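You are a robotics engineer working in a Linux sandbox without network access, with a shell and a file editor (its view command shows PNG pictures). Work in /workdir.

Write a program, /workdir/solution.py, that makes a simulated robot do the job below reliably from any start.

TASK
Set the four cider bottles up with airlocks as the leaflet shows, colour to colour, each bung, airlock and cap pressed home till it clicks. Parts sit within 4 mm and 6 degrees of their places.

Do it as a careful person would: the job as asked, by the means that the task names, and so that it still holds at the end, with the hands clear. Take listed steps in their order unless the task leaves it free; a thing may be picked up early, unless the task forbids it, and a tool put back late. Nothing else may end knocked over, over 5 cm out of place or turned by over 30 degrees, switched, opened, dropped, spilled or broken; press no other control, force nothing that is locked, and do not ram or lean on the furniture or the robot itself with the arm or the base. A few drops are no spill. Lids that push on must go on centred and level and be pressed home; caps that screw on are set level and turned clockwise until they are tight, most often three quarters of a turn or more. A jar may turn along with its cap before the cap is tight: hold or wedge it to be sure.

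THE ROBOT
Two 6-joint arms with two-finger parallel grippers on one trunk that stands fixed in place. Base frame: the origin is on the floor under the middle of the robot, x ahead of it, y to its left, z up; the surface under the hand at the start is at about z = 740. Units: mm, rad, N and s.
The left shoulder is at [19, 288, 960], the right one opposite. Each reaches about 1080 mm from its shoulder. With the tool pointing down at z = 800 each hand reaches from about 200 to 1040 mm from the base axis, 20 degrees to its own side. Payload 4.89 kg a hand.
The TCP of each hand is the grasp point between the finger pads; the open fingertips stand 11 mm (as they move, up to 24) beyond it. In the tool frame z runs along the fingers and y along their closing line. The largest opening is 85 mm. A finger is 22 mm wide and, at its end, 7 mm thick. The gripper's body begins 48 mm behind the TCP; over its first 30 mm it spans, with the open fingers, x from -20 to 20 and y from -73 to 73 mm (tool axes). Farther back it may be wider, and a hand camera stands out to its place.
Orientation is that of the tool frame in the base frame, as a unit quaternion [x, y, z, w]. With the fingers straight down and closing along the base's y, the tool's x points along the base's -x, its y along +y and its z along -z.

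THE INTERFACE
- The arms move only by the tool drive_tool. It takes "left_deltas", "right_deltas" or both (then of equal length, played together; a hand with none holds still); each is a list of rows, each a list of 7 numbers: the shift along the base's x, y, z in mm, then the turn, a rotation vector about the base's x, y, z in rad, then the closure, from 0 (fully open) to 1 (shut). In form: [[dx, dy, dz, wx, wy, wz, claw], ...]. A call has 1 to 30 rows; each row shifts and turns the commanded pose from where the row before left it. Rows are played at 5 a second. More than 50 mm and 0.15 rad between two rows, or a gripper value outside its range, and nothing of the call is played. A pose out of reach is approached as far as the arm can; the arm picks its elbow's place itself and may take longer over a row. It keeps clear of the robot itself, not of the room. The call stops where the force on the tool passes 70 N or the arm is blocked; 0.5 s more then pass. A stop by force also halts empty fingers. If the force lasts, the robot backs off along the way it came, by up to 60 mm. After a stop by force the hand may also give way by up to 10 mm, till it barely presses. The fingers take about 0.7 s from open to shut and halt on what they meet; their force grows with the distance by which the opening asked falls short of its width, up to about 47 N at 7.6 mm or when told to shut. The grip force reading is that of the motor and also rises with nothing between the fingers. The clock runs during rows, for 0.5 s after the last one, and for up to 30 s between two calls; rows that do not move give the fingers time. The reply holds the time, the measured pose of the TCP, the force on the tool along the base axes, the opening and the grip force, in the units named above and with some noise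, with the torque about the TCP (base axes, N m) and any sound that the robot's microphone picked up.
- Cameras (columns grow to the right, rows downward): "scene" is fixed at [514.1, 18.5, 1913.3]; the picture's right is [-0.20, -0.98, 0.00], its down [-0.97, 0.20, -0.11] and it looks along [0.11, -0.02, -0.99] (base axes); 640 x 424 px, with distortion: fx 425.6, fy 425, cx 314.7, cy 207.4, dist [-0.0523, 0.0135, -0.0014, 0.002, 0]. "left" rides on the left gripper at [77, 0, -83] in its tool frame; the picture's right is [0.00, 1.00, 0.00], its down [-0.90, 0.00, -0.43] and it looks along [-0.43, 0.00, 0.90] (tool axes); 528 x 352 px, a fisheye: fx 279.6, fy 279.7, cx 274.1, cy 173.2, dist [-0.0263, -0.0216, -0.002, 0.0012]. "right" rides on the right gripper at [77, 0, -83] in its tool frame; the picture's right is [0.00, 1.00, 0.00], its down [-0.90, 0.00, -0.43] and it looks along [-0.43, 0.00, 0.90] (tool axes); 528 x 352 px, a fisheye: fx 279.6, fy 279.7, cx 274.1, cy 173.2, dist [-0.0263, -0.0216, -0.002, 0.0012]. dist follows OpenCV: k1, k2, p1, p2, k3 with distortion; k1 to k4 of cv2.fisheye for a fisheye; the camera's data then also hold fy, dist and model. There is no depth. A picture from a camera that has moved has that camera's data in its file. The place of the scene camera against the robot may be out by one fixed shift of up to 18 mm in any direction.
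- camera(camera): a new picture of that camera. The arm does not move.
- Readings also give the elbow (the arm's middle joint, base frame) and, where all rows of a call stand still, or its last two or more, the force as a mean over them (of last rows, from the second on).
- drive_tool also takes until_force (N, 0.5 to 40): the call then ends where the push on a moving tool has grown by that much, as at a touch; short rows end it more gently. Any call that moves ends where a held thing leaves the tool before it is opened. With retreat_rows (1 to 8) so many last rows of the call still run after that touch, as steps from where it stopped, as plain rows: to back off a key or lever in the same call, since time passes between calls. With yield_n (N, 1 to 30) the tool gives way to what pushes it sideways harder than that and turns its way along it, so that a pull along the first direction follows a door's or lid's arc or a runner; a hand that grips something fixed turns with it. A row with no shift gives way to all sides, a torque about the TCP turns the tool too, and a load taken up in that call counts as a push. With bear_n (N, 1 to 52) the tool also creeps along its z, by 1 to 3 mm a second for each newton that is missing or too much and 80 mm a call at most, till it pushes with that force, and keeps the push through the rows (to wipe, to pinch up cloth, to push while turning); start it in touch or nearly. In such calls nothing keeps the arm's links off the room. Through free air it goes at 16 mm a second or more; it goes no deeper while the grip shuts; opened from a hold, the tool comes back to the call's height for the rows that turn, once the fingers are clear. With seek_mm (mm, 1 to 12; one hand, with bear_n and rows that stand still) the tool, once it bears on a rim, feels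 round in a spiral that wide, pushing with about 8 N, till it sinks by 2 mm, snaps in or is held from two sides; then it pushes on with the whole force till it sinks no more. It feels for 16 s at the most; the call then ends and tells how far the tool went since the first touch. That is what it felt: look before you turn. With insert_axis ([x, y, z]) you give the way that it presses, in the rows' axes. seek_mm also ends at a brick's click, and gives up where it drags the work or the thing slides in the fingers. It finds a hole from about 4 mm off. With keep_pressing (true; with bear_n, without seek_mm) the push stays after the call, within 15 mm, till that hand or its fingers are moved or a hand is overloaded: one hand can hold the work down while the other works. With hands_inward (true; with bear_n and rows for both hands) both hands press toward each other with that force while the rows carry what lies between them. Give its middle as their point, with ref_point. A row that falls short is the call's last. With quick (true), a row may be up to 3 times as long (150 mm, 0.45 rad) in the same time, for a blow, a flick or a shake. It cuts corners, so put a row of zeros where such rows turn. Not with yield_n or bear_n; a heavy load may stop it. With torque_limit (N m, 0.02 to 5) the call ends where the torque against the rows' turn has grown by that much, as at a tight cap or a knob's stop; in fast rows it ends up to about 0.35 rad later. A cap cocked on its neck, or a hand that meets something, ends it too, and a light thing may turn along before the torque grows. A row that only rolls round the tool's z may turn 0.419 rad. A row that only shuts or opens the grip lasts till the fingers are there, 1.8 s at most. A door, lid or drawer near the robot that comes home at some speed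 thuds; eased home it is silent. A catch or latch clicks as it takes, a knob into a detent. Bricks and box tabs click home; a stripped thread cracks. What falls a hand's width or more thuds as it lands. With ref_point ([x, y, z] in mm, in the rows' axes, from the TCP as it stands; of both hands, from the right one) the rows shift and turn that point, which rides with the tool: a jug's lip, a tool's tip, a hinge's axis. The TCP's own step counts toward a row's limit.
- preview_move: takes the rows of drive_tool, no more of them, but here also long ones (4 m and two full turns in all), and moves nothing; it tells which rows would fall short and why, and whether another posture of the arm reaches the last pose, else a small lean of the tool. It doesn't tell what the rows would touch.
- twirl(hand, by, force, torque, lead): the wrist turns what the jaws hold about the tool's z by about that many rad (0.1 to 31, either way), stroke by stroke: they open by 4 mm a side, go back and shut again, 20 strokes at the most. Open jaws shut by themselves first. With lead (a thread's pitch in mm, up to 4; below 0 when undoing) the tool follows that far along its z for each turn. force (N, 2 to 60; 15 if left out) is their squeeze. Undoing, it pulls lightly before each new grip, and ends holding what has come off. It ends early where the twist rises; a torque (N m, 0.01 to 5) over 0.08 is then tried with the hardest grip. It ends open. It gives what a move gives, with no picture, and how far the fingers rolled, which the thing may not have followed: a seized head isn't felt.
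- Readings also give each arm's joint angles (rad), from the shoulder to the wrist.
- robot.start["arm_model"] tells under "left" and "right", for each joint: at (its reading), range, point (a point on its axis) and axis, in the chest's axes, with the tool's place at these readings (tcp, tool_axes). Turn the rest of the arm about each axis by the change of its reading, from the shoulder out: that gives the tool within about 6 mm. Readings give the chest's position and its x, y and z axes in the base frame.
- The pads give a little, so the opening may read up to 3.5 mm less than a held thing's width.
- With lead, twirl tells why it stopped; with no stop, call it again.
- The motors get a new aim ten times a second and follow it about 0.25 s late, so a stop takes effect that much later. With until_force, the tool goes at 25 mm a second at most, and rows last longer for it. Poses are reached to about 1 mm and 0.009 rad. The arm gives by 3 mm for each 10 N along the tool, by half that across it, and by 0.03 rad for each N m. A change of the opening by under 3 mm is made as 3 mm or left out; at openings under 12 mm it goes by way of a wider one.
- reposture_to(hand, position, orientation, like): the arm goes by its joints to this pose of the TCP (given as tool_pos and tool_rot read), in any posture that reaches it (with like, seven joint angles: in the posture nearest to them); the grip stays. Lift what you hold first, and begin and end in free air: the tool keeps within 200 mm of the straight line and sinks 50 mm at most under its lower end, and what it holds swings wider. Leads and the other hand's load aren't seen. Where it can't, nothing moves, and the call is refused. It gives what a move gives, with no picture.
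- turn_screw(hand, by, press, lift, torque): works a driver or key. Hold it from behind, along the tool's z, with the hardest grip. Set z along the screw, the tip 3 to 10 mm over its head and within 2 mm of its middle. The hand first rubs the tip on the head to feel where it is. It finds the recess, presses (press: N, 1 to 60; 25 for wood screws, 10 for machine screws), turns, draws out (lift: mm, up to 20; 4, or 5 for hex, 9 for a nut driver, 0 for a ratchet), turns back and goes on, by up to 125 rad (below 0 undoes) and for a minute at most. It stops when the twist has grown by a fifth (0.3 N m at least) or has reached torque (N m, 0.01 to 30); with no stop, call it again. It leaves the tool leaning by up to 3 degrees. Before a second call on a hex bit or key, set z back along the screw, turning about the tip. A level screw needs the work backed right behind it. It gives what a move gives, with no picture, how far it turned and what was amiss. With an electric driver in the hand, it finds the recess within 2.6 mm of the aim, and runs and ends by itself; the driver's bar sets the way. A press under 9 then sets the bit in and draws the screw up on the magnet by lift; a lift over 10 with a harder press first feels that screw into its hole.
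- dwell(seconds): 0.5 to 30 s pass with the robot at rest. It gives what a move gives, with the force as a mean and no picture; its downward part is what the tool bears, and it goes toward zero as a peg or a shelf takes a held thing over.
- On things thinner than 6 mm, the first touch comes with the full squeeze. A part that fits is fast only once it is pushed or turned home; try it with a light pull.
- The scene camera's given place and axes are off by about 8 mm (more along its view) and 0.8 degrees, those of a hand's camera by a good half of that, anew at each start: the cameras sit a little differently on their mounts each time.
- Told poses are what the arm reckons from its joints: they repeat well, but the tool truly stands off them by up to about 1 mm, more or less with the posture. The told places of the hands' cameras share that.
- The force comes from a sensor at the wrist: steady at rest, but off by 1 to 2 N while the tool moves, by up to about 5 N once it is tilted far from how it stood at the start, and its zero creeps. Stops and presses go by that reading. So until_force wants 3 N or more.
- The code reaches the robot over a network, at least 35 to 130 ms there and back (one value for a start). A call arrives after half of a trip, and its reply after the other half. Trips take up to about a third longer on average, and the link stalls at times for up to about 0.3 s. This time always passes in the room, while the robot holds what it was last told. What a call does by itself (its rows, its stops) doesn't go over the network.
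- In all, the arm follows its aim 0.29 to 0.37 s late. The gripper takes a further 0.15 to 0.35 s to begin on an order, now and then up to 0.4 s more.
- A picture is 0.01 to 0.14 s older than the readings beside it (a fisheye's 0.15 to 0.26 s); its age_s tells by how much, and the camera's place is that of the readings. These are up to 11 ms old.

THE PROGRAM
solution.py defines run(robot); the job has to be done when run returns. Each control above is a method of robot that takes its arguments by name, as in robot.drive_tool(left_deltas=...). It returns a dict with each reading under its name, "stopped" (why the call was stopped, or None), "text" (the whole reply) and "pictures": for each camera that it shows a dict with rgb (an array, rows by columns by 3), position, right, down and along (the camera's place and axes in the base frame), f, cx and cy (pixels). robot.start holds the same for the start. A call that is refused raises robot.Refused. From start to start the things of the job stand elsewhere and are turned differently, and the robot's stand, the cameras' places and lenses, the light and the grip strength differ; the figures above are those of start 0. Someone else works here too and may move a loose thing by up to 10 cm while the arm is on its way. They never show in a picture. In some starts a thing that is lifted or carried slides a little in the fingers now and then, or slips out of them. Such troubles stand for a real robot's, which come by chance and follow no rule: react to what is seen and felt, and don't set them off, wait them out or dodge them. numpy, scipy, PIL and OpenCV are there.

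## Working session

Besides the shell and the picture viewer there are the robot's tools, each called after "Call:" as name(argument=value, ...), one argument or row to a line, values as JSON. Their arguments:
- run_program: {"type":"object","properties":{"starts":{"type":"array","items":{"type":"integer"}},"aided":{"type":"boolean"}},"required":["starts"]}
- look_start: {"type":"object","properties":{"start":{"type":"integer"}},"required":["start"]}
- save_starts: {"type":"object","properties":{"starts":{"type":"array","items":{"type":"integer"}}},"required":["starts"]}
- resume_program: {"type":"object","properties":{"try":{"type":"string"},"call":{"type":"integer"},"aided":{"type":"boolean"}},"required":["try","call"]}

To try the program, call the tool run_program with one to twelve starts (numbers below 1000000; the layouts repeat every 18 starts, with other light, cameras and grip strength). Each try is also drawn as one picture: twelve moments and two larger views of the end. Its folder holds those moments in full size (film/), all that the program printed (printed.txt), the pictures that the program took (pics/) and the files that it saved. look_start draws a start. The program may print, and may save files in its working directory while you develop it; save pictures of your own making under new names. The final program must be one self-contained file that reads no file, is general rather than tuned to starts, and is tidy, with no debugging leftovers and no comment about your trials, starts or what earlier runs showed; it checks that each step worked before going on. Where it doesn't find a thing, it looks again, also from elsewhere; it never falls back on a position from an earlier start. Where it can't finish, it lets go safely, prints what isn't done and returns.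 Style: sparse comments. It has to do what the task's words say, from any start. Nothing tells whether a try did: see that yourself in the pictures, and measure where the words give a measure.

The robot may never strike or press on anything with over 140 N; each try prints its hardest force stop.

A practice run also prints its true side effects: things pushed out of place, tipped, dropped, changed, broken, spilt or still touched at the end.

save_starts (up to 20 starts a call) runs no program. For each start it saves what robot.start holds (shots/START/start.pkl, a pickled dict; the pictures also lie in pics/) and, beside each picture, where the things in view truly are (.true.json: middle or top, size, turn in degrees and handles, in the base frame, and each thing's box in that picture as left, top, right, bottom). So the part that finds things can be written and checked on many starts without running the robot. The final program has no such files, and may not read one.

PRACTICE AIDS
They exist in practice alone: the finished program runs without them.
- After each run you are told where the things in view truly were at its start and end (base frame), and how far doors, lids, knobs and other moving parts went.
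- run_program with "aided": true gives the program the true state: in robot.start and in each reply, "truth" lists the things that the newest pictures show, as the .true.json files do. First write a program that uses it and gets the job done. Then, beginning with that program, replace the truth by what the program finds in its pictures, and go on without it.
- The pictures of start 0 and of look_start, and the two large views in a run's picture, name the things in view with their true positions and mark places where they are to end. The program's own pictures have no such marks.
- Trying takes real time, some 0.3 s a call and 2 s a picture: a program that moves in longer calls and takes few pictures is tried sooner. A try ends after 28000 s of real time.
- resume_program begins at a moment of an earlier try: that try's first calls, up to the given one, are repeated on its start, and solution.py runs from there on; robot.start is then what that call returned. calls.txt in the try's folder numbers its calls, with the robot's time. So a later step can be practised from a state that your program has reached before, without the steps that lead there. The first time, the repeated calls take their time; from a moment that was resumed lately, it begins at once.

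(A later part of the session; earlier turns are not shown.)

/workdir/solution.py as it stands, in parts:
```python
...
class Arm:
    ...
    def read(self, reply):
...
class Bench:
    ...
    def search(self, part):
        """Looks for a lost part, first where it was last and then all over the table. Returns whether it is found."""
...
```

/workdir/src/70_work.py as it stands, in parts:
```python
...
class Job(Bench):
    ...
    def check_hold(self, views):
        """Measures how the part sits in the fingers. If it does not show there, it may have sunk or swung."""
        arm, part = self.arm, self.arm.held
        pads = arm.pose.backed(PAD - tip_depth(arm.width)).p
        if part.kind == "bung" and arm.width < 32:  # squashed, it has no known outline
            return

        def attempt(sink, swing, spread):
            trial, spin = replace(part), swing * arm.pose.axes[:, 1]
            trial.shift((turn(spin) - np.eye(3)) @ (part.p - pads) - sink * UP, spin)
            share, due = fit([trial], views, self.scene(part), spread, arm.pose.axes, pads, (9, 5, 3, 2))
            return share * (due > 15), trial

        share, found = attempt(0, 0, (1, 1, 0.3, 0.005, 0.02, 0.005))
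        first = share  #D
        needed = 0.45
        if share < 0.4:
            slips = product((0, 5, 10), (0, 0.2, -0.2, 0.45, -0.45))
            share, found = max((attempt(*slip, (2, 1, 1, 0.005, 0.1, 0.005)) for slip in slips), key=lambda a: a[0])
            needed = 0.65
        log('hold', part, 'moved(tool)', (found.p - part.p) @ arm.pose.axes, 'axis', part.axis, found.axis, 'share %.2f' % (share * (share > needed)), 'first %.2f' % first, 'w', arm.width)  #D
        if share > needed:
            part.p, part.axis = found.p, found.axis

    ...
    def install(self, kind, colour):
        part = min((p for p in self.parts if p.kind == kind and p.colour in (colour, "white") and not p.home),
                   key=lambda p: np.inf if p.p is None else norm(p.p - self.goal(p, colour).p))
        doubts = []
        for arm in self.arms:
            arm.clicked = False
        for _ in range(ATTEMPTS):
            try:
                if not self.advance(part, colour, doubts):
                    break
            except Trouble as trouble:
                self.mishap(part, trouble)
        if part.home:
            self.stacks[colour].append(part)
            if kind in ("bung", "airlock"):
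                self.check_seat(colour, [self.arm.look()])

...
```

```bash
cd /workdir; python - <<'E'
p='/workdir/src/70_work.py'; s=open(p).read()
s=s.replace('''        needed = 0.45
        if share < 0.4:''','''        needed = 0.65 if part.kind == "float" else 0.45
        if share < 0.4:''')
open(p,'w').write(s)
E
python dev/build.py dev dev/exp3.py
grep -h "^hold" runs/02[03]*/log.txt runs/019*/log.txt runs/015*/log.txt | grep -v "share 0.00" | python -c "
import sys,re,numpy as np
for l in sys.stdin:
    m=np.array(re.search(r'\[([^]]*)\]',l).group(1).split(),float)
    if np.linalg.norm(m)>2.5: print(l.strip()[:150])
"
```

```text
1650 lines
hold blue cap moved(tool) [2.58 0.86 0.25] axis [-0. -0.  1.] [0.04 0.02 1.  ] share 0.75 first 0.75 w 40.3
hold blue bottle moved(tool) [2.53 0.12 0.15] axis [-0.01 -0.    1.  ] [-0.01 -0.    1.  ] share 0.66 first 0.66 w 32.7
hold red bottle moved(tool) [3.87 0.41 1.61] axis [0. 0. 1.] [-0.02  0.03  1.  ] share 0.96 first 0.96 w 32.8
hold yellow bottle moved(tool) [2.74 0.2  0.27] axis [-0.  0.  1.] [-0.01  0.01  1.  ] share 0.85 first 0.85 w 32.8
hold white float moved(tool) [-5.03  0.88 -0.24] axis [ 0. -0.  1.] [-0.02 -0.    1.  ] share 0.47 first 0.47 w 20.9
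hold white float moved(tool) [-5.56  0.01 -0.37] axis [-0. -0.  1.] [-0.03 -0.01  1.  ] share 0.47 first 0.47 w 20.9
hold red bung moved(tool) [-4.71  0.44 -1.83] axis [-0.  0.  1.] [-0.49  0.09  0.87] share 0.72 first 0.33 w 32.4
```

Call:
run_program(
  starts=[524916,64,68,55],
)

```text
start 524916: the program ran to its end; ended at 890 s after 496 calls; force stops 0; side effects: none; picture: runs/024_start524916/film.png
truly, at the start (base frame, mm): bottle stand middle [805.0, 0.0, 758.0], turned -90.0 degrees; red label bottle middle [692.0, 251.0, 805.0], turned 142.0 degrees; white float middle [601.0, -17.0, 758.0], turned -101.0 degrees; green label bottle middle [707.0, 529.0, 805.0], turned -41.0 degrees; white float middle [567.0, 308.0, 758.0], turned 171.0 degrees; yellow label bottle middle [902.0, 245.0, 805.0], turned 31.0 degrees; white float middle [923.0, -78.0, 758.0], turned 22.0 degrees; blue label bottle middle [658.0, 51.0, 805.0], turned -92.0 degrees; white float middle [762.0, -342.0, 758.0], turned -23.0 degrees; red bung middle [757.0, 350.0, 753.0], turned -112.0 degrees; red airlock middle [706.0, -230.0, 757.0], turned 72.0 degrees; red dust cap middle [709.0, -31.0, 746.0], turned 98.0 degrees; green bung middle [669.0, 395.0, 753.0], turned 150.0 degrees; green airlock middle [612.0, -150.0, 757.0], turned 88.0 degrees; green dust cap middle [596.0, -388.0, 746.0], turned -29.0 degrees; yellow bung middle [709.0, 150.0, 753.0], turned 16.0 degrees
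truly, at the end (base frame, mm): bottle stand middle [805.0, 0.0, 758.0], turned -90.0 degrees; red label bottle middle [805.0, 125.0, 817.0], turned -90.0 degrees; white float middle [601.0, -17.0, 758.0], turned -101.0 degrees; green label bottle middle [804.0, 42.0, 817.0], turned -90.0 degrees; white float middle [567.0, 308.0, 758.0], turned 171.0 degrees; yellow label bottle middle [806.0, -42.0, 817.0], turned -89.0 degrees; white float middle [923.0, -78.0, 758.0], turned 22.0 degrees; blue label bottle middle [806.0, -126.0, 817.0], turned -89.0 degrees; white float middle [762.0, -342.0, 758.0], turned -23.0 degrees; red bung middle [757.0, 350.0, 753.0], turned -112.0 degrees; red airlock middle [706.0, -230.0, 757.0], turned 72.0 degrees; red dust cap middle [709.0, -31.0, 746.0], turned 98.0 degrees; green bung middle [669.0, 395.0, 753.0], turned 150.0 degrees; green airlock middle [612.0, -150.0, 757.0], turned 88.0 degrees; green dust cap middle [596.0, -388.0, 746.0], turned -29.0 degrees; yellow bung middle [709.0, 150.0, 753.0], turned 16.0 degrees
xx red bottle tumbled; looking again
xx green bottle tumbled; looking again
xx yellow bottle tumbled; looking again
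xx blue bottle tumbled; looking again
Not done: red bung, red airlock, red float, red cap, green bung, green airlock, green float, green cap, yellow bung, yellow airlock, yellow float, yellow cap, blue bung, blue airlock, blue float, blue cap.

start 64: the program ran to its end; ended at 781 s after 438 calls; force stops 0; side effects: none; picture: runs/024_start64/film.png
truly, at the start (base frame, mm): bottle stand middle [855.0, -50.0, 758.0], turned -90.0 degrees; red label bottle middle [914.0, 432.0, 805.0], turned -73.0 degrees; white float middle [700.0, 271.0, 758.0], turned 69.0 degrees; green label bottle middle [769.0, 312.0, 805.0], turned 164.0 degrees; white float middle [631.0, -236.0, 758.0], turned 35.0 degrees; yellow label bottle middle [933.0, 184.0, 805.0], turned 141.0 degrees; white float middle [672.0, -377.0, 758.0], turned 63.0 degrees; blue label bottle middle [831.0, 200.0, 805.0], turned -90.0 degrees; white float middle [615.0, -12.0, 758.0], turned -119.0 degrees; red bung middle [705.0, 193.0, 753.0], turned 106.0 degrees; red airlock middle [800.0, -526.0, 757.0], turned 76.0 degrees; red dust cap middle [706.0, -124.0, 746.0], turned 138.0 degrees; green bung middle [925.0, 309.0, 753.0], turned 168.0 degrees; green airlock middle [728.0, -225.0, 757.0], turned -42.0 degrees; green dust cap middle [900.0, -565.0, 746.0], turned 10.0 degrees; yellow bung middle [669.0, 332.0, 753.0], turned -80.0 degrees
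truly, at the end (base frame, mm): bottle stand middle [855.0, -50.0, 758.0], turned -90.0 degrees; red label bottle middle [855.0, 75.0, 817.0], turned -90.0 degrees; white float middle [700.0, 271.0, 758.0], turned 69.0 degrees; green label bottle middle [855.0, -9.0, 817.0], turned -90.0 degrees; white float middle [631.0, -236.0, 758.0], turned 35.0 degrees; yellow label bottle middle [854.0, -92.0, 817.0], turned -90.0 degrees; white float middle [672.0, -377.0, 758.0], turned 63.0 degrees; blue label bottle middle [854.0, -176.0, 817.0], turned -89.0 degrees; white float middle [615.0, -12.0, 758.0], turned -119.0 degrees; red bung middle [705.0, 193.0, 753.0], turned 106.0 degrees; red airlock middle [800.0, -526.0, 757.0], turned 76.0 degrees; red dust cap middle [706.0, -124.0, 746.0], turned 138.0 degrees; green bung middle [931.0, 314.0, 756.0], turned 163.0 degrees; green airlock middle [728.0, -225.0, 757.0], turned -42.0 degrees; green dust cap middle [900.0, -565.0, 746.0], turned 10.0 degrees; yellow bung middle [669.0, 332.0, 753.0], turned -80.0 degrees
xx red bottle tumbled; looking again
xx green bottle tumbled; looking again
xx yellow bottle tumbled; looking again
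the blue bottle is no longer there; looking again
Not done: red bung, red airlock, red float, red cap, green bung, green airlock, green float, green cap, yellow bung, yellow airlock, yellow float, yellow cap, blue bung, blue airlock, blue float, blue cap.

start 68: the program ran to its end; ended at 835 s after 503 calls; force stops 0; side effects: none; picture: runs/024_start68/film.png
truly, at the start (base frame, mm): bottle stand middle [755.0, 150.0, 758.0], turned -90.0 degrees; red label bottle middle [816.0, 475.0, 805.0], turned -130.0 degrees; white float middle [652.0, 172.0, 758.0], turned 22.0 degrees; green label bottle middle [729.0, 661.0, 805.0], turned -44.0 degrees; white float middle [539.0, 66.0, 758.0], turned 165.0 degrees; yellow label bottle middle [866.0, 136.0, 805.0], turned -163.0 degrees; white float middle [643.0, 126.0, 758.0], turned 13.0 degrees; blue label bottle middle [600.0, 344.0, 805.0], turned 100.0 degrees; white float middle [649.0, -71.0, 758.0], turned -102.0 degrees; red bung middle [541.0, 455.0, 753.0], turned 161.0 degrees; red airlock middle [853.0, -183.0, 757.0], turned 52.0 degrees; red dust cap middle [514.0, -93.0, 746.0], turned -17.0 degrees; green bung middle [731.0, 572.0, 753.0], turned -157.0 degrees; green airlock middle [724.0, -340.0, 757.0], turned -119.0 degrees; green dust cap middle [667.0, 44.0, 746.0], turned 104.0 degrees; yellow bung middle [510.0, 341.0, 753.0], turned 179.0 degrees
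truly, at the end (base frame, mm): bottle stand middle [755.0, 150.0, 758.0], turned -90.0 degrees; red label bottle middle [754.0, 276.0, 817.0], turned -91.0 degrees; white float middle [652.0, 172.0, 758.0], turned 22.0 degrees; green label bottle middle [755.0, 193.0, 817.0], turned -90.0 degrees; white float middle [539.0, 66.0, 758.0], turned 165.0 degrees; yellow label bottle middle [756.0, 108.0, 817.0], turned -90.0 degrees; white float middle [643.0, 126.0, 758.0], turned 13.0 degrees; blue label bottle middle [754.0, 24.0, 817.0], turned -90.0 degrees; white float middle [649.0, -71.0, 758.0], turned -102.0 degrees; red bung middle [541.0, 455.0, 753.0], turned 161.0 degrees; red airlock middle [853.0, -183.0, 757.0], turned 52.0 degrees; red dust cap middle [514.0, -93.0, 746.0], turned -17.0 degrees; green bung middle [731.0, 572.0, 753.0], turned -157.0 degrees; green airlock middle [724.0, -340.0, 757.0], turned -119.0 degrees; green dust cap middle [667.0, 44.0, 746.0], turned 104.0 degrees; yellow bung middle [510.0, 341.0, 753.0], turned 179.0 degrees
xx red bottle tumbled; looking again
xx green bottle tumbled; looking again
xx yellow bottle tumbled; looking again
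the yellow bottle is not in the hand; looking again
xx blue bottle tumbled; looking again
Not done: red bung, red airlock, red float, red cap, green bung, green airlock, green float, green cap, yellow bung, yellow airlock, yellow float, yellow cap, blue bung, blue airlock, blue float, blue cap.

start 55: the program ran to its end; ended at 975 s after 569 calls; force stops 0; side effects: none; picture: runs/024_start55/film.png
truly, at the start (base frame, mm): bottle stand middle [861.0, -52.0, 758.0], turned 109.0 degrees; red label bottle middle [828.0, 392.0, 805.0], turned -60.0 degrees; white float middle [691.0, -159.0, 758.0], turned 34.0 degrees; green label bottle middle [1095.0, 234.0, 805.0], turned 29.0 degrees; white float middle [627.0, 111.0, 758.0], turned -162.0 degrees; yellow label bottle middle [945.0, 259.0, 805.0], turned -101.0 degrees; white float middle [644.0, -402.0, 758.0], turned -69.0 degrees; blue label bottle middle [818.0, 281.0, 805.0], turned -115.0 degrees; white float middle [641.0, 186.0, 758.0], turned -158.0 degrees; red bung middle [729.0, 416.0, 753.0], turned 111.0 degrees; red airlock middle [648.0, -526.0, 757.0], turned -19.0 degrees; red dust cap middle [650.0, 24.0, 746.0], turned 64.0 degrees; green bung middle [659.0, 408.0, 753.0], turned -156.0 degrees; green airlock middle [731.0, -321.0, 757.0], turned -100.0 degrees; green dust cap middle [722.0, -430.0, 746.0], turned 155.0 degrees; yellow bung middle [735.0, 224.0, 753.0], turned -94.0 degrees
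truly, at the end (base frame, mm): bottle stand middle [861.0, -52.0, 758.0], turned 109.0 degrees; red label bottle middle [902.0, -172.0, 817.0], turned 109.0 degrees; white float middle [691.0, -159.0, 758.0], turned 34.0 degrees; green label bottle middle [875.0, -93.0, 817.0], turned 109.0 degrees; white float middle [624.0, 110.0, 758.0], turned -162.0 degrees; yellow label bottle middle [848.0, -12.0, 817.0], turned 109.0 degrees; white float middle [644.0, -402.0, 758.0], turned -69.0 degrees; blue label bottle middle [820.0, 68.0, 817.0], turned 110.0 degrees; white float middle [641.0, 186.0, 758.0], turned -158.0 degrees; red bung middle [729.0, 416.0, 753.0], turned 111.0 degrees; red airlock middle [648.0, -526.0, 757.0], turned -19.0 degrees; red dust cap middle [650.0, 24.0, 746.0], turned 64.0 degrees; green bung middle [659.0, 408.0, 753.0], turned -156.0 degrees; green airlock middle [731.0, -321.0, 757.0], turned -100.0 degrees; green dust cap middle [722.0, -430.0, 746.0], turned 155.0 degrees; yellow bung middle [735.0, 224.0, 753.0], turned -94.0 degrees
xx red bottle tumbled; looking again
the green bottle is no longer there; looking again
xx yellow bottle tumbled; looking again
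xx blue bottle tumbled; looking again
Not done: red bung, red airlock, red float, red cap, green bung, green airlock, green float, green cap, yellow bung, yellow airlock, yellow float, yellow cap, blue bung, blue airlock, blue float, blue cap.
```

```bash
cd /workdir; python - <<'E'
p='/workdir/src/70_work.py'; s=open(p).read()
s=s.replace('''    except Trouble as trouble:
        print(f"Giving up''','''    except (Trouble, robot.Refused) as trouble:
        print(f"Giving up''')
open(p,'w').write(s)
E
python dev/build.py final; cp -r src tmp/src_f3; cp solution.py tmp/solution_f3.py
awk 'length>120' solution.py; grep -n -E "log\(|_D\b|trace|snapshot|open\(|pickle|truth" solution.py; grep -n "#" solution.py | cut -c1-170; python -m pyflakes solution.py 2>&1 | head; python -c "
import random
random.seed(77)
for l in (1,0,5,9,8,11): print(random.randrange(5000,55000)*18+l, l)"
```

```text
1574 lines
373:        tint = np.log(pixels[:, [0, 2]] / pixels[:, 1:2])
19:# Outlines of the turned parts about their middles: radius, height, look of the face that ends there.
36:# Cylinders that enclose each part: radius, from height, to height.
39:# Height of each part's middle over the table once it is home.
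41:# How far each part sinks into or over the one below it.
48:FIRST_FLAT = np.radians(15)  # from a bottle's label to the nearest flat of its neck
127:        if self.kind == "float" and self.axis[2] < 0.7:  # only its lit upper side stands out
297:# Hue, its tolerance (degrees), and the strengths at which a pixel starts to count and counts in full.
585:# Other ways to rest than upright: the upward part of the axis, and the height of the middle.
588:# From this hollowness on, an end counts as the open one.
590:# Heights at which a patch of paint may lie on each part.
666:    if part.kind == "bottle" and not usual:  # the band looks the same from both ends
771:# The robot rounds each row to these steps.
926:# Ways to hold each part: the heights on it that the pads stay over (from above) or under (from below),
927:# how far they stay back from its axis, its width there, and a cost.
971:    if kind == "airlock":  # by its two ends, for when it lies along something
1089:# Where the left hand surveys from: x, y, height over the table, heading and pitch. The right hand mirrors it.
1196:            if abs(unit(view.eye - bottle.p) @ bottle.axis) > 0.9:  # end on, the band is a mere sliver
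1273:        for _ in range(1 if part.kind == "float" else 2):  # a float fades in the hand's shadow
1302:        if part.kind == "bung" and arm.width < 32:  # squashed, it has no known outline
1366:        part.p = part.p - np.clip(proud - entry, 0, 12) * UP  # an early touch means that it hangs lower than thought
1411:        with suppress(Trouble):  # the robot may take the push for a hold, and stop as it ends
1488:            if part.label @ self.goal(part, colour).label > 0.97:  # it can't be shown any better
1553:        for kind, colour in product(KINDS, 2 * COLOURS):  # what fails gets a second turn after its fellows
python3.13: No module named pyflakes
388117 1
474444 0
322763 5
373689 9
317816 8
225731 11
```

Call:
run_program(
  starts=[316118,402448,301686,988336,153734,362841],
)

```text
start 316118: the program ran to its end; ended at 1312 s after 783 calls; force stops 0; side effects: none; picture: runs/025_start316118/film.png
truly, at the start (base frame, mm): bottle stand middle [805.0, 150.0, 758.0], turned -90.0 degrees; red label bottle middle [680.0, 491.0, 805.0], turned 1.0 degrees; white float middle [707.0, 157.0, 758.0], turned 116.0 degrees; green label bottle middle [691.0, 351.0, 805.0], turned 177.0 degrees; white float middle [691.0, 107.0, 758.0], turned -170.0 degrees; yellow label bottle middle [885.0, 448.0, 805.0], turned 54.0 degrees; white float middle [726.0, 31.0, 758.0], turned -2.0 degrees; blue label bottle middle [632.0, 232.0, 805.0], turned 103.0 degrees; white float middle [717.0, 230.0, 758.0], turned 49.0 degrees; red bung middle [589.0, 588.0, 753.0], turned 143.0 degrees; red airlock middle [735.0, -133.0, 757.0], turned 80.0 degrees; red dust cap middle [603.0, -143.0, 746.0], turned -5.0 degrees; green bung middle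 [891.0, 326.0, 753.0], turned 101.0 degrees; green airlock middle [639.0, -55.0, 757.0], turned -30.0 degrees; green dust cap middle [750.0, -288.0, 746.0], turned 107.0 degrees; yellow bung middle [598.0, 361.0, 753.0], turned -128.0 degrees
truly, at the end (base frame, mm): bottle stand middle [805.0, 150.0, 758.0], turned -90.0 degrees; red label bottle middle [805.0, 276.0, 817.0], turned -90.0 degrees; white float middle [806.0, 191.0, 930.0], turned 132.0 degrees; green label bottle middle [806.0, 191.0, 817.0], turned -90.0 degrees; white float middle [807.0, 24.0, 930.0], turned -167.0 degrees; yellow label bottle middle [806.0, 108.0, 817.0], turned -90.0 degrees; white float middle [806.0, 108.0, 930.0], turned 6.0 degrees; blue label bottle middle [806.0, 24.0, 817.0], turned -90.0 degrees; white float middle [806.0, 276.0, 930.0], turned 50.0 degrees; red bung middle [805.0, 276.0, 881.0], turned 108.0 degrees; red airlock middle [805.0, 276.0, 911.0], turned -140.0 degrees; red dust cap middle [805.0, 276.0, 948.0], turned 35.0 degrees; green bung middle [806.0, 191.0, 881.0], turned -124.0 degrees; green airlock middle [806.0, 191.0, 911.0], turned -150.0 degrees; green dust cap middle [806.0, 191.0, 948.0], turned 134.0 degrees; yellow bung middle [806.0, 108.0, 881.0], turned -154.0 degrees
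the white float is no longer there; looking again
the green cap is not in the hand; looking again
All four bottles are set up.

start 402448: the program ran to its end; ended at 1159 s after 716 calls; force stops 0; side effects: none; picture: runs/025_start402448/film.png
truly, at the start (base frame, mm): bottle stand middle [845.0, 23.0, 758.0], turned -80.0 degrees; red label bottle middle [851.0, 467.0, 805.0], turned -57.0 degrees; white float middle [950.0, 238.0, 758.0], turned -53.0 degrees; green label bottle middle [986.0, 312.0, 805.0], turned 27.0 degrees; white float middle [540.0, -177.0, 758.0], turned -11.0 degrees; yellow label bottle middle [697.0, 115.0, 805.0], turned -95.0 degrees; white float middle [725.0, -167.0, 758.0], turned -98.0 degrees; blue label bottle middle [826.0, 285.0, 805.0], turned -58.0 degrees; white float middle [576.0, 89.0, 758.0], turned -75.0 degrees; red bung middle [616.0, 280.0, 753.0], turned -135.0 degrees; red airlock middle [928.0, -366.0, 757.0], turned -54.0 degrees; red dust cap middle [572.0, -69.0, 746.0], turned -144.0 degrees; green bung middle [603.0, 39.0, 753.0], turned -11.0 degrees; green airlock middle [606.0, -273.0, 757.0], turned -171.0 degrees; green dust cap middle [573.0, -387.0, 746.0], turned -177.0 degrees; yellow bung middle [756.0, 453.0, 753.0], turned 78.0 degrees
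truly, at the end (base frame, mm): bottle stand middle [845.0, 23.0, 758.0], turned -80.0 degrees; red label bottle middle [823.0, 147.0, 817.0], turned -80.0 degrees; white float middle [823.0, 147.0, 930.0], turned -53.0 degrees; green label bottle middle [838.0, 65.0, 817.0], turned -80.0 degrees; white float middle [867.0, -101.0, 930.0], turned -11.0 degrees; yellow label bottle middle [854.0, -19.0, 817.0], turned -81.0 degrees; white float middle [838.0, 65.0, 930.0], turned -88.0 degrees; blue label bottle middle [867.0, -101.0, 817.0], turned -81.0 degrees; white float middle [853.0, -19.0, 930.0], turned -82.0 degrees; red bung middle [823.0, 147.0, 881.0], turned -146.0 degrees; red airlock middle [823.0, 147.0, 911.0], turned -150.0 degrees; red dust cap middle [823.0, 147.0, 948.0], turned -124.0 degrees; green bung middle [838.0, 65.0, 881.0], turned 15.0 degrees; green airlock middle [838.0, 65.0, 911.0], turned -150.0 degrees; green dust cap middle [838.0, 65.0, 948.0], turned -147.0 degrees; yellow bung middle [854.0, -19.0, 881.0], turned 52.0 degrees
All four bottles are set up.

start 301686: the program ran to its end; ended at 1366 s after 858 calls; force stops 0; side effects: none; picture: runs/025_start301686/film.png
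truly, at the start (base frame, mm): bottle stand middle [805.0, 100.0, 758.0], turned -90.0 degrees; red label bottle middle [867.0, 552.0, 805.0], turned 120.0 degrees; white float middle [625.0, -148.0, 758.0], turned -5.0 degrees; green label bottle middle [664.0, 649.0, 805.0], turned -33.0 degrees; white float middle [589.0, 279.0, 758.0], turned -23.0 degrees; yellow label bottle middle [579.0, 475.0, 805.0], turned 95.0 degrees; white float middle [913.0, 189.0, 758.0], turned 108.0 degrees; blue label bottle middle [691.0, 291.0, 805.0], turned 57.0 degrees; white float middle [594.0, -73.0, 758.0], turned -43.0 degrees; red bung middle [635.0, 152.0, 753.0], turned -170.0 degrees; red airlock middle [726.0, -393.0, 757.0], turned -172.0 degrees; red dust cap middle [979.0, -65.0, 746.0], turned 115.0 degrees; green bung middle [605.0, 225.0, 753.0], turned 94.0 degrees; green airlock middle [668.0, -225.0, 757.0], turned -92.0 degrees; green dust cap middle [689.0, -146.0, 746.0], turned 90.0 degrees; yellow bung middle [832.0, 330.0, 753.0], turned 111.0 degrees
truly, at the end (base frame, mm): bottle stand middle [806.0, 100.0, 758.0], turned -90.0 degrees; red label bottle middle [806.0, 225.0, 817.0], turned -91.0 degrees; white float middle [806.0, -24.0, 930.0], turned 7.0 degrees; green label bottle middle [805.0, 142.0, 817.0], turned -90.0 degrees; white float middle [807.0, 142.0, 930.0], turned -44.0 degrees; yellow label bottle middle [806.0, 59.0, 817.0], turned -90.0 degrees; white float middle [806.0, 226.0, 930.0], turned -172.0 degrees; blue label bottle middle [806.0, -25.0, 817.0], turned -90.0 degrees; white float middle [807.0, 58.0, 930.0], turned -30.0 degrees; red bung middle [806.0, 225.0, 881.0], turned -147.0 degrees; red airlock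 middle [806.0, 225.0, 911.0], turned -150.0 degrees; red dust cap middle [806.0, 225.0, 948.0], turned 95.0 degrees; green bung middle [805.0, 142.0, 881.0], turned 132.0 degrees; green airlock middle [805.0, 142.0, 911.0], turned -150.0 degrees; green dust cap middle [805.0, 142.0, 948.0], turned 110.0 degrees; yellow bung middle [806.0, 59.0, 881.0], turned 160.0 degrees
the yellow bottle is no longer there; looking again
All four bottles are set up.

start 988336: the program ran to its end; ended at 1262 s after 775 calls; force stops 0; side effects: none; picture: runs/025_start988336/film.png
truly, at the start (base frame, mm): bottle stand middle [855.0, -50.0, 758.0], turned -90.0 degrees; red label bottle middle [914.0, 432.0, 805.0], turned -73.0 degrees; white float middle [700.0, 271.0, 758.0], turned 69.0 degrees; green label bottle middle [769.0, 312.0, 805.0], turned 164.0 degrees; white float middle [631.0, -236.0, 758.0], turned 35.0 degrees; yellow label bottle middle [933.0, 184.0, 805.0], turned 141.0 degrees; white float middle [672.0, -377.0, 758.0], turned 63.0 degrees; blue label bottle middle [831.0, 200.0, 805.0], turned -90.0 degrees; white float middle [615.0, -12.0, 758.0], turned -119.0 degrees; red bung middle [705.0, 193.0, 753.0], turned 106.0 degrees; red airlock middle [800.0, -526.0, 757.0], turned 76.0 degrees; red dust cap middle [706.0, -124.0, 746.0], turned 138.0 degrees; green bung middle [925.0, 309.0, 753.0], turned 168.0 degrees; green airlock middle [728.0, -225.0, 757.0], turned -42.0 degrees; green dust cap middle [900.0, -565.0, 746.0], turned 10.0 degrees; yellow bung middle [669.0, 332.0, 753.0], turned -80.0 degrees
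truly, at the end (base frame, mm): bottle stand middle [856.0, -50.0, 758.0], turned -90.0 degrees; red label bottle middle [856.0, 76.0, 817.0], turned -90.0 degrees; white float middle [857.0, 75.0, 930.0], turned 59.0 degrees; green label bottle middle [856.0, -9.0, 817.0], turned -90.0 degrees; white float middle [857.0, -93.0, 930.0], turned 44.0 degrees; yellow label bottle middle [856.0, -92.0, 817.0], turned -90.0 degrees; white float middle [856.0, -177.0, 930.0], turned 86.0 degrees; blue label bottle middle [856.0, -177.0, 817.0], turned -90.0 degrees; white float middle [857.0, -8.0, 930.0], turned -120.0 degrees; red bung middle [856.0, 76.0, 881.0], turned 98.0 degrees; red airlock middle [856.0, 76.0, 911.0], turned -160.0 degrees; red dust cap middle [856.0, 76.0, 948.0], turned 158.0 degrees; green bung middle [856.0, -9.0, 881.0], turned 149.0 degrees; green airlock middle [856.0, -9.0, 911.0], turned -160.0 degrees; green dust cap middle [856.0, -9.0, 948.0], turned 90.0 degrees; yellow bung middle [856.0, -92.0, 881.0], turned -106.0 degrees
All four bottles are set up.

start 153734: the program ran to its end; ended at 1108 s after 690 calls; force stops 0; side effects: none; picture: runs/025_start153734/film.png
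truly, at the start (base frame, mm): bottle stand middle [755.0, 150.0, 758.0], turned -90.0 degrees; red label bottle middle [816.0, 475.0, 805.0], turned -130.0 degrees; white float middle [652.0, 172.0, 758.0], turned 22.0 degrees; green label bottle middle [729.0, 661.0, 805.0], turned -44.0 degrees; white float middle [539.0, 66.0, 758.0], turned 165.0 degrees; yellow label bottle middle [866.0, 136.0, 805.0], turned -163.0 degrees; white float middle [643.0, 126.0, 758.0], turned 13.0 degrees; blue label bottle middle [600.0, 344.0, 805.0], turned 100.0 degrees; white float middle [649.0, -71.0, 758.0], turned -102.0 degrees; red bung middle [541.0, 455.0, 753.0], turned 161.0 degrees; red airlock middle [853.0, -183.0, 757.0], turned 52.0 degrees; red dust cap middle [514.0, -93.0, 746.0], turned -17.0 degrees; green bung middle [731.0, 572.0, 753.0], turned -157.0 degrees; green airlock middle [724.0, -340.0, 757.0], turned -119.0 degrees; green dust cap middle [667.0, 44.0, 746.0], turned 104.0 degrees; yellow bung middle [510.0, 341.0, 753.0], turned 179.0 degrees
truly, at the end (base frame, mm): bottle stand middle [756.0, 150.0, 758.0], turned -90.0 degrees; red label bottle middle [755.0, 276.0, 817.0], turned -89.0 degrees; white float middle [756.0, 276.0, 930.0], turned -34.0 degrees; green label bottle middle [755.0, 192.0, 817.0], turned -90.0 degrees; white float middle [756.0, 24.0, 930.0], turned 168.0 degrees; yellow label bottle middle [755.0, 107.0, 817.0], turned -90.0 degrees; white float middle [756.0, 192.0, 930.0], turned 20.0 degrees; blue label bottle middle [756.0, 24.0, 817.0], turned -90.0 degrees; white float middle [756.0, 107.0, 930.0], turned -85.0 degrees; red bung middle [755.0, 276.0, 881.0], turned 144.0 degrees; red airlock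 middle [755.0, 276.0, 911.0], turned -140.0 degrees; red dust cap middle [755.0, 276.0, 948.0], turned 24.0 degrees; green bung middle [755.0, 192.0, 881.0], turned 170.0 degrees; green airlock middle [755.0, 192.0, 911.0], turned -166.0 degrees; green dust cap middle [755.0, 192.0, 948.0], turned 94.0 degrees; yellow bung middle [755.0, 107.0, 881.0], turned 169.0 degrees
All four bottles are set up.

start 362841: the program ran to its end; ended at 1205 s after 733 calls; force stops 0; side effects: none; picture: runs/025_start362841/film.png
truly, at the start (base frame, mm): bottle stand middle [755.0, 50.0, 758.0], turned -90.0 degrees; red label bottle middle [825.0, 466.0, 805.0], turned 143.0 degrees; white float middle [872.0, 146.0, 758.0], turned 146.0 degrees; green label bottle middle [686.0, 521.0, 805.0], turned 127.0 degrees; white float middle [560.0, -127.0, 758.0], turned -38.0 degrees; yellow label bottle middle [758.0, 304.0, 805.0], turned -77.0 degrees; white float middle [547.0, 227.0, 758.0], turned -112.0 degrees; blue label bottle middle [645.0, 301.0, 805.0], turned 52.0 degrees; white float middle [864.0, -22.0, 758.0], turned 172.0 degrees; red bung middle [616.0, 177.0, 753.0], turned -161.0 degrees; red airlock middle [555.0, -327.0, 757.0], turned 56.0 degrees; red dust cap middle [661.0, -21.0, 746.0], turned 41.0 degrees; green bung middle [524.0, 371.0, 753.0], turned 128.0 degrees; green airlock middle [653.0, -394.0, 757.0], turned -117.0 degrees; green dust cap middle [848.0, -71.0, 746.0], turned 86.0 degrees; yellow bung middle [595.0, 554.0, 753.0], turned 145.0 degrees
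truly, at the end (base frame, mm): bottle stand middle [756.0, 50.0, 758.0], turned -90.0 degrees; red label bottle middle [756.0, 176.0, 817.0], turned -90.0 degrees; white float middle [757.0, 176.0, 930.0], turned -162.0 degrees; green label bottle middle [756.0, 91.0, 817.0], turned -90.0 degrees; white float middle [756.0, 8.0, 930.0], turned -17.0 degrees; yellow label bottle middle [756.0, 8.0, 817.0], turned -90.0 degrees; white float middle [755.0, -75.0, 930.0], turned -126.0 degrees; blue label bottle middle [756.0, -76.0, 817.0], turned -90.0 degrees; white float middle [756.0, 92.0, 930.0], turned 123.0 degrees; red bung middle [756.0, 176.0, 881.0], turned -156.0 degrees; red airlock middle [756.0, 176.0, 911.0], turned -150.0 degrees; red dust cap middle [756.0, 176.0, 948.0], turned 31.0 degrees; green bung middle [756.0, 91.0, 881.0], turned 97.0 degrees; green airlock middle [756.0, 91.0, 911.0], turned -150.0 degrees; green dust cap middle [756.0, 91.0, 948.0], turned -14.0 degrees; yellow bung middle [756.0, 8.0, 881.0], turned 90.0 degrees
All four bottles are set up.
```

```bash
cd /workdir; ls runs/025_start316118 runs/025_start316118/film; head -3 runs/025_start316118/calls.txt | cut -c1-300; for d in runs/025_*; do echo $d $(grep -c -i -E "snap|click" $d/calls.txt) $(grep -c -i thud $d/calls.txt); done; cat dev/f.sh
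```

```text
runs/025_start316118:
calls.txt
film
film.png
pics
printed.txt
solution.py

runs/025_start316118/film:
00_0s.png
01_37s.png
02_84s.png
03_154s.png
04_214s.png
05_303s.png
06_464s.png
07_637s.png
08_812s.png
09_951s.png
10_1177s.png
11_1312s.png
1 2.7 s drive_tool
2 5.8 s drive_tool
3 7.8 s drive_tool
runs/025_start153734 0 0
runs/025_start301686 0 0
runs/025_start316118 0 0
runs/025_start362841 0 0
runs/025_start402448 0 0
runs/025_start988336 0 0
#!/bin/bash
sed -e "s/{'until_force': \([0-9.]*\)} stopped.*/U\1!/" -e "s/{'until_force': \([0-9.]*\)}/U\1/" -e 's/\[ */[/g' -e 's/ *\]/]/g' | tr -s ' ' | cut -c1-${1:-140}
```

```bash
cd /workdir; cat > dev/ends.py <<'E'
import sys, glob, numpy as np
from PIL import Image, ImageDraw
ds = sorted(glob.glob(f'/workdir/runs/{sys.argv[1]}_*'))
tiles = []
for d in ds:
    im = Image.open(sorted(glob.glob(d + '/film/*.png'))[-1]).convert('RGB')
    w, h = im.size
    t = im.crop((int(.05*w), int(.08*h), int(.85*w), int(.8*h))).resize((660, 396), Image.LANCZOS)
    ImageDraw.Draw(t).text((4, 4), d.split('/')[-1], fill='yellow'); tiles.append(t)
M = Image.new('RGB', (1320, 396 * ((len(tiles) + 1) // 2)))
for i, t in enumerate(tiles): M.paste(t, (660 * (i % 2), 396 * (i // 2)))
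M.save('/workdir/tmp/ends.png'); print(im.size)
E
python dev/ends.py 025
```

```text
(640, 400)
```

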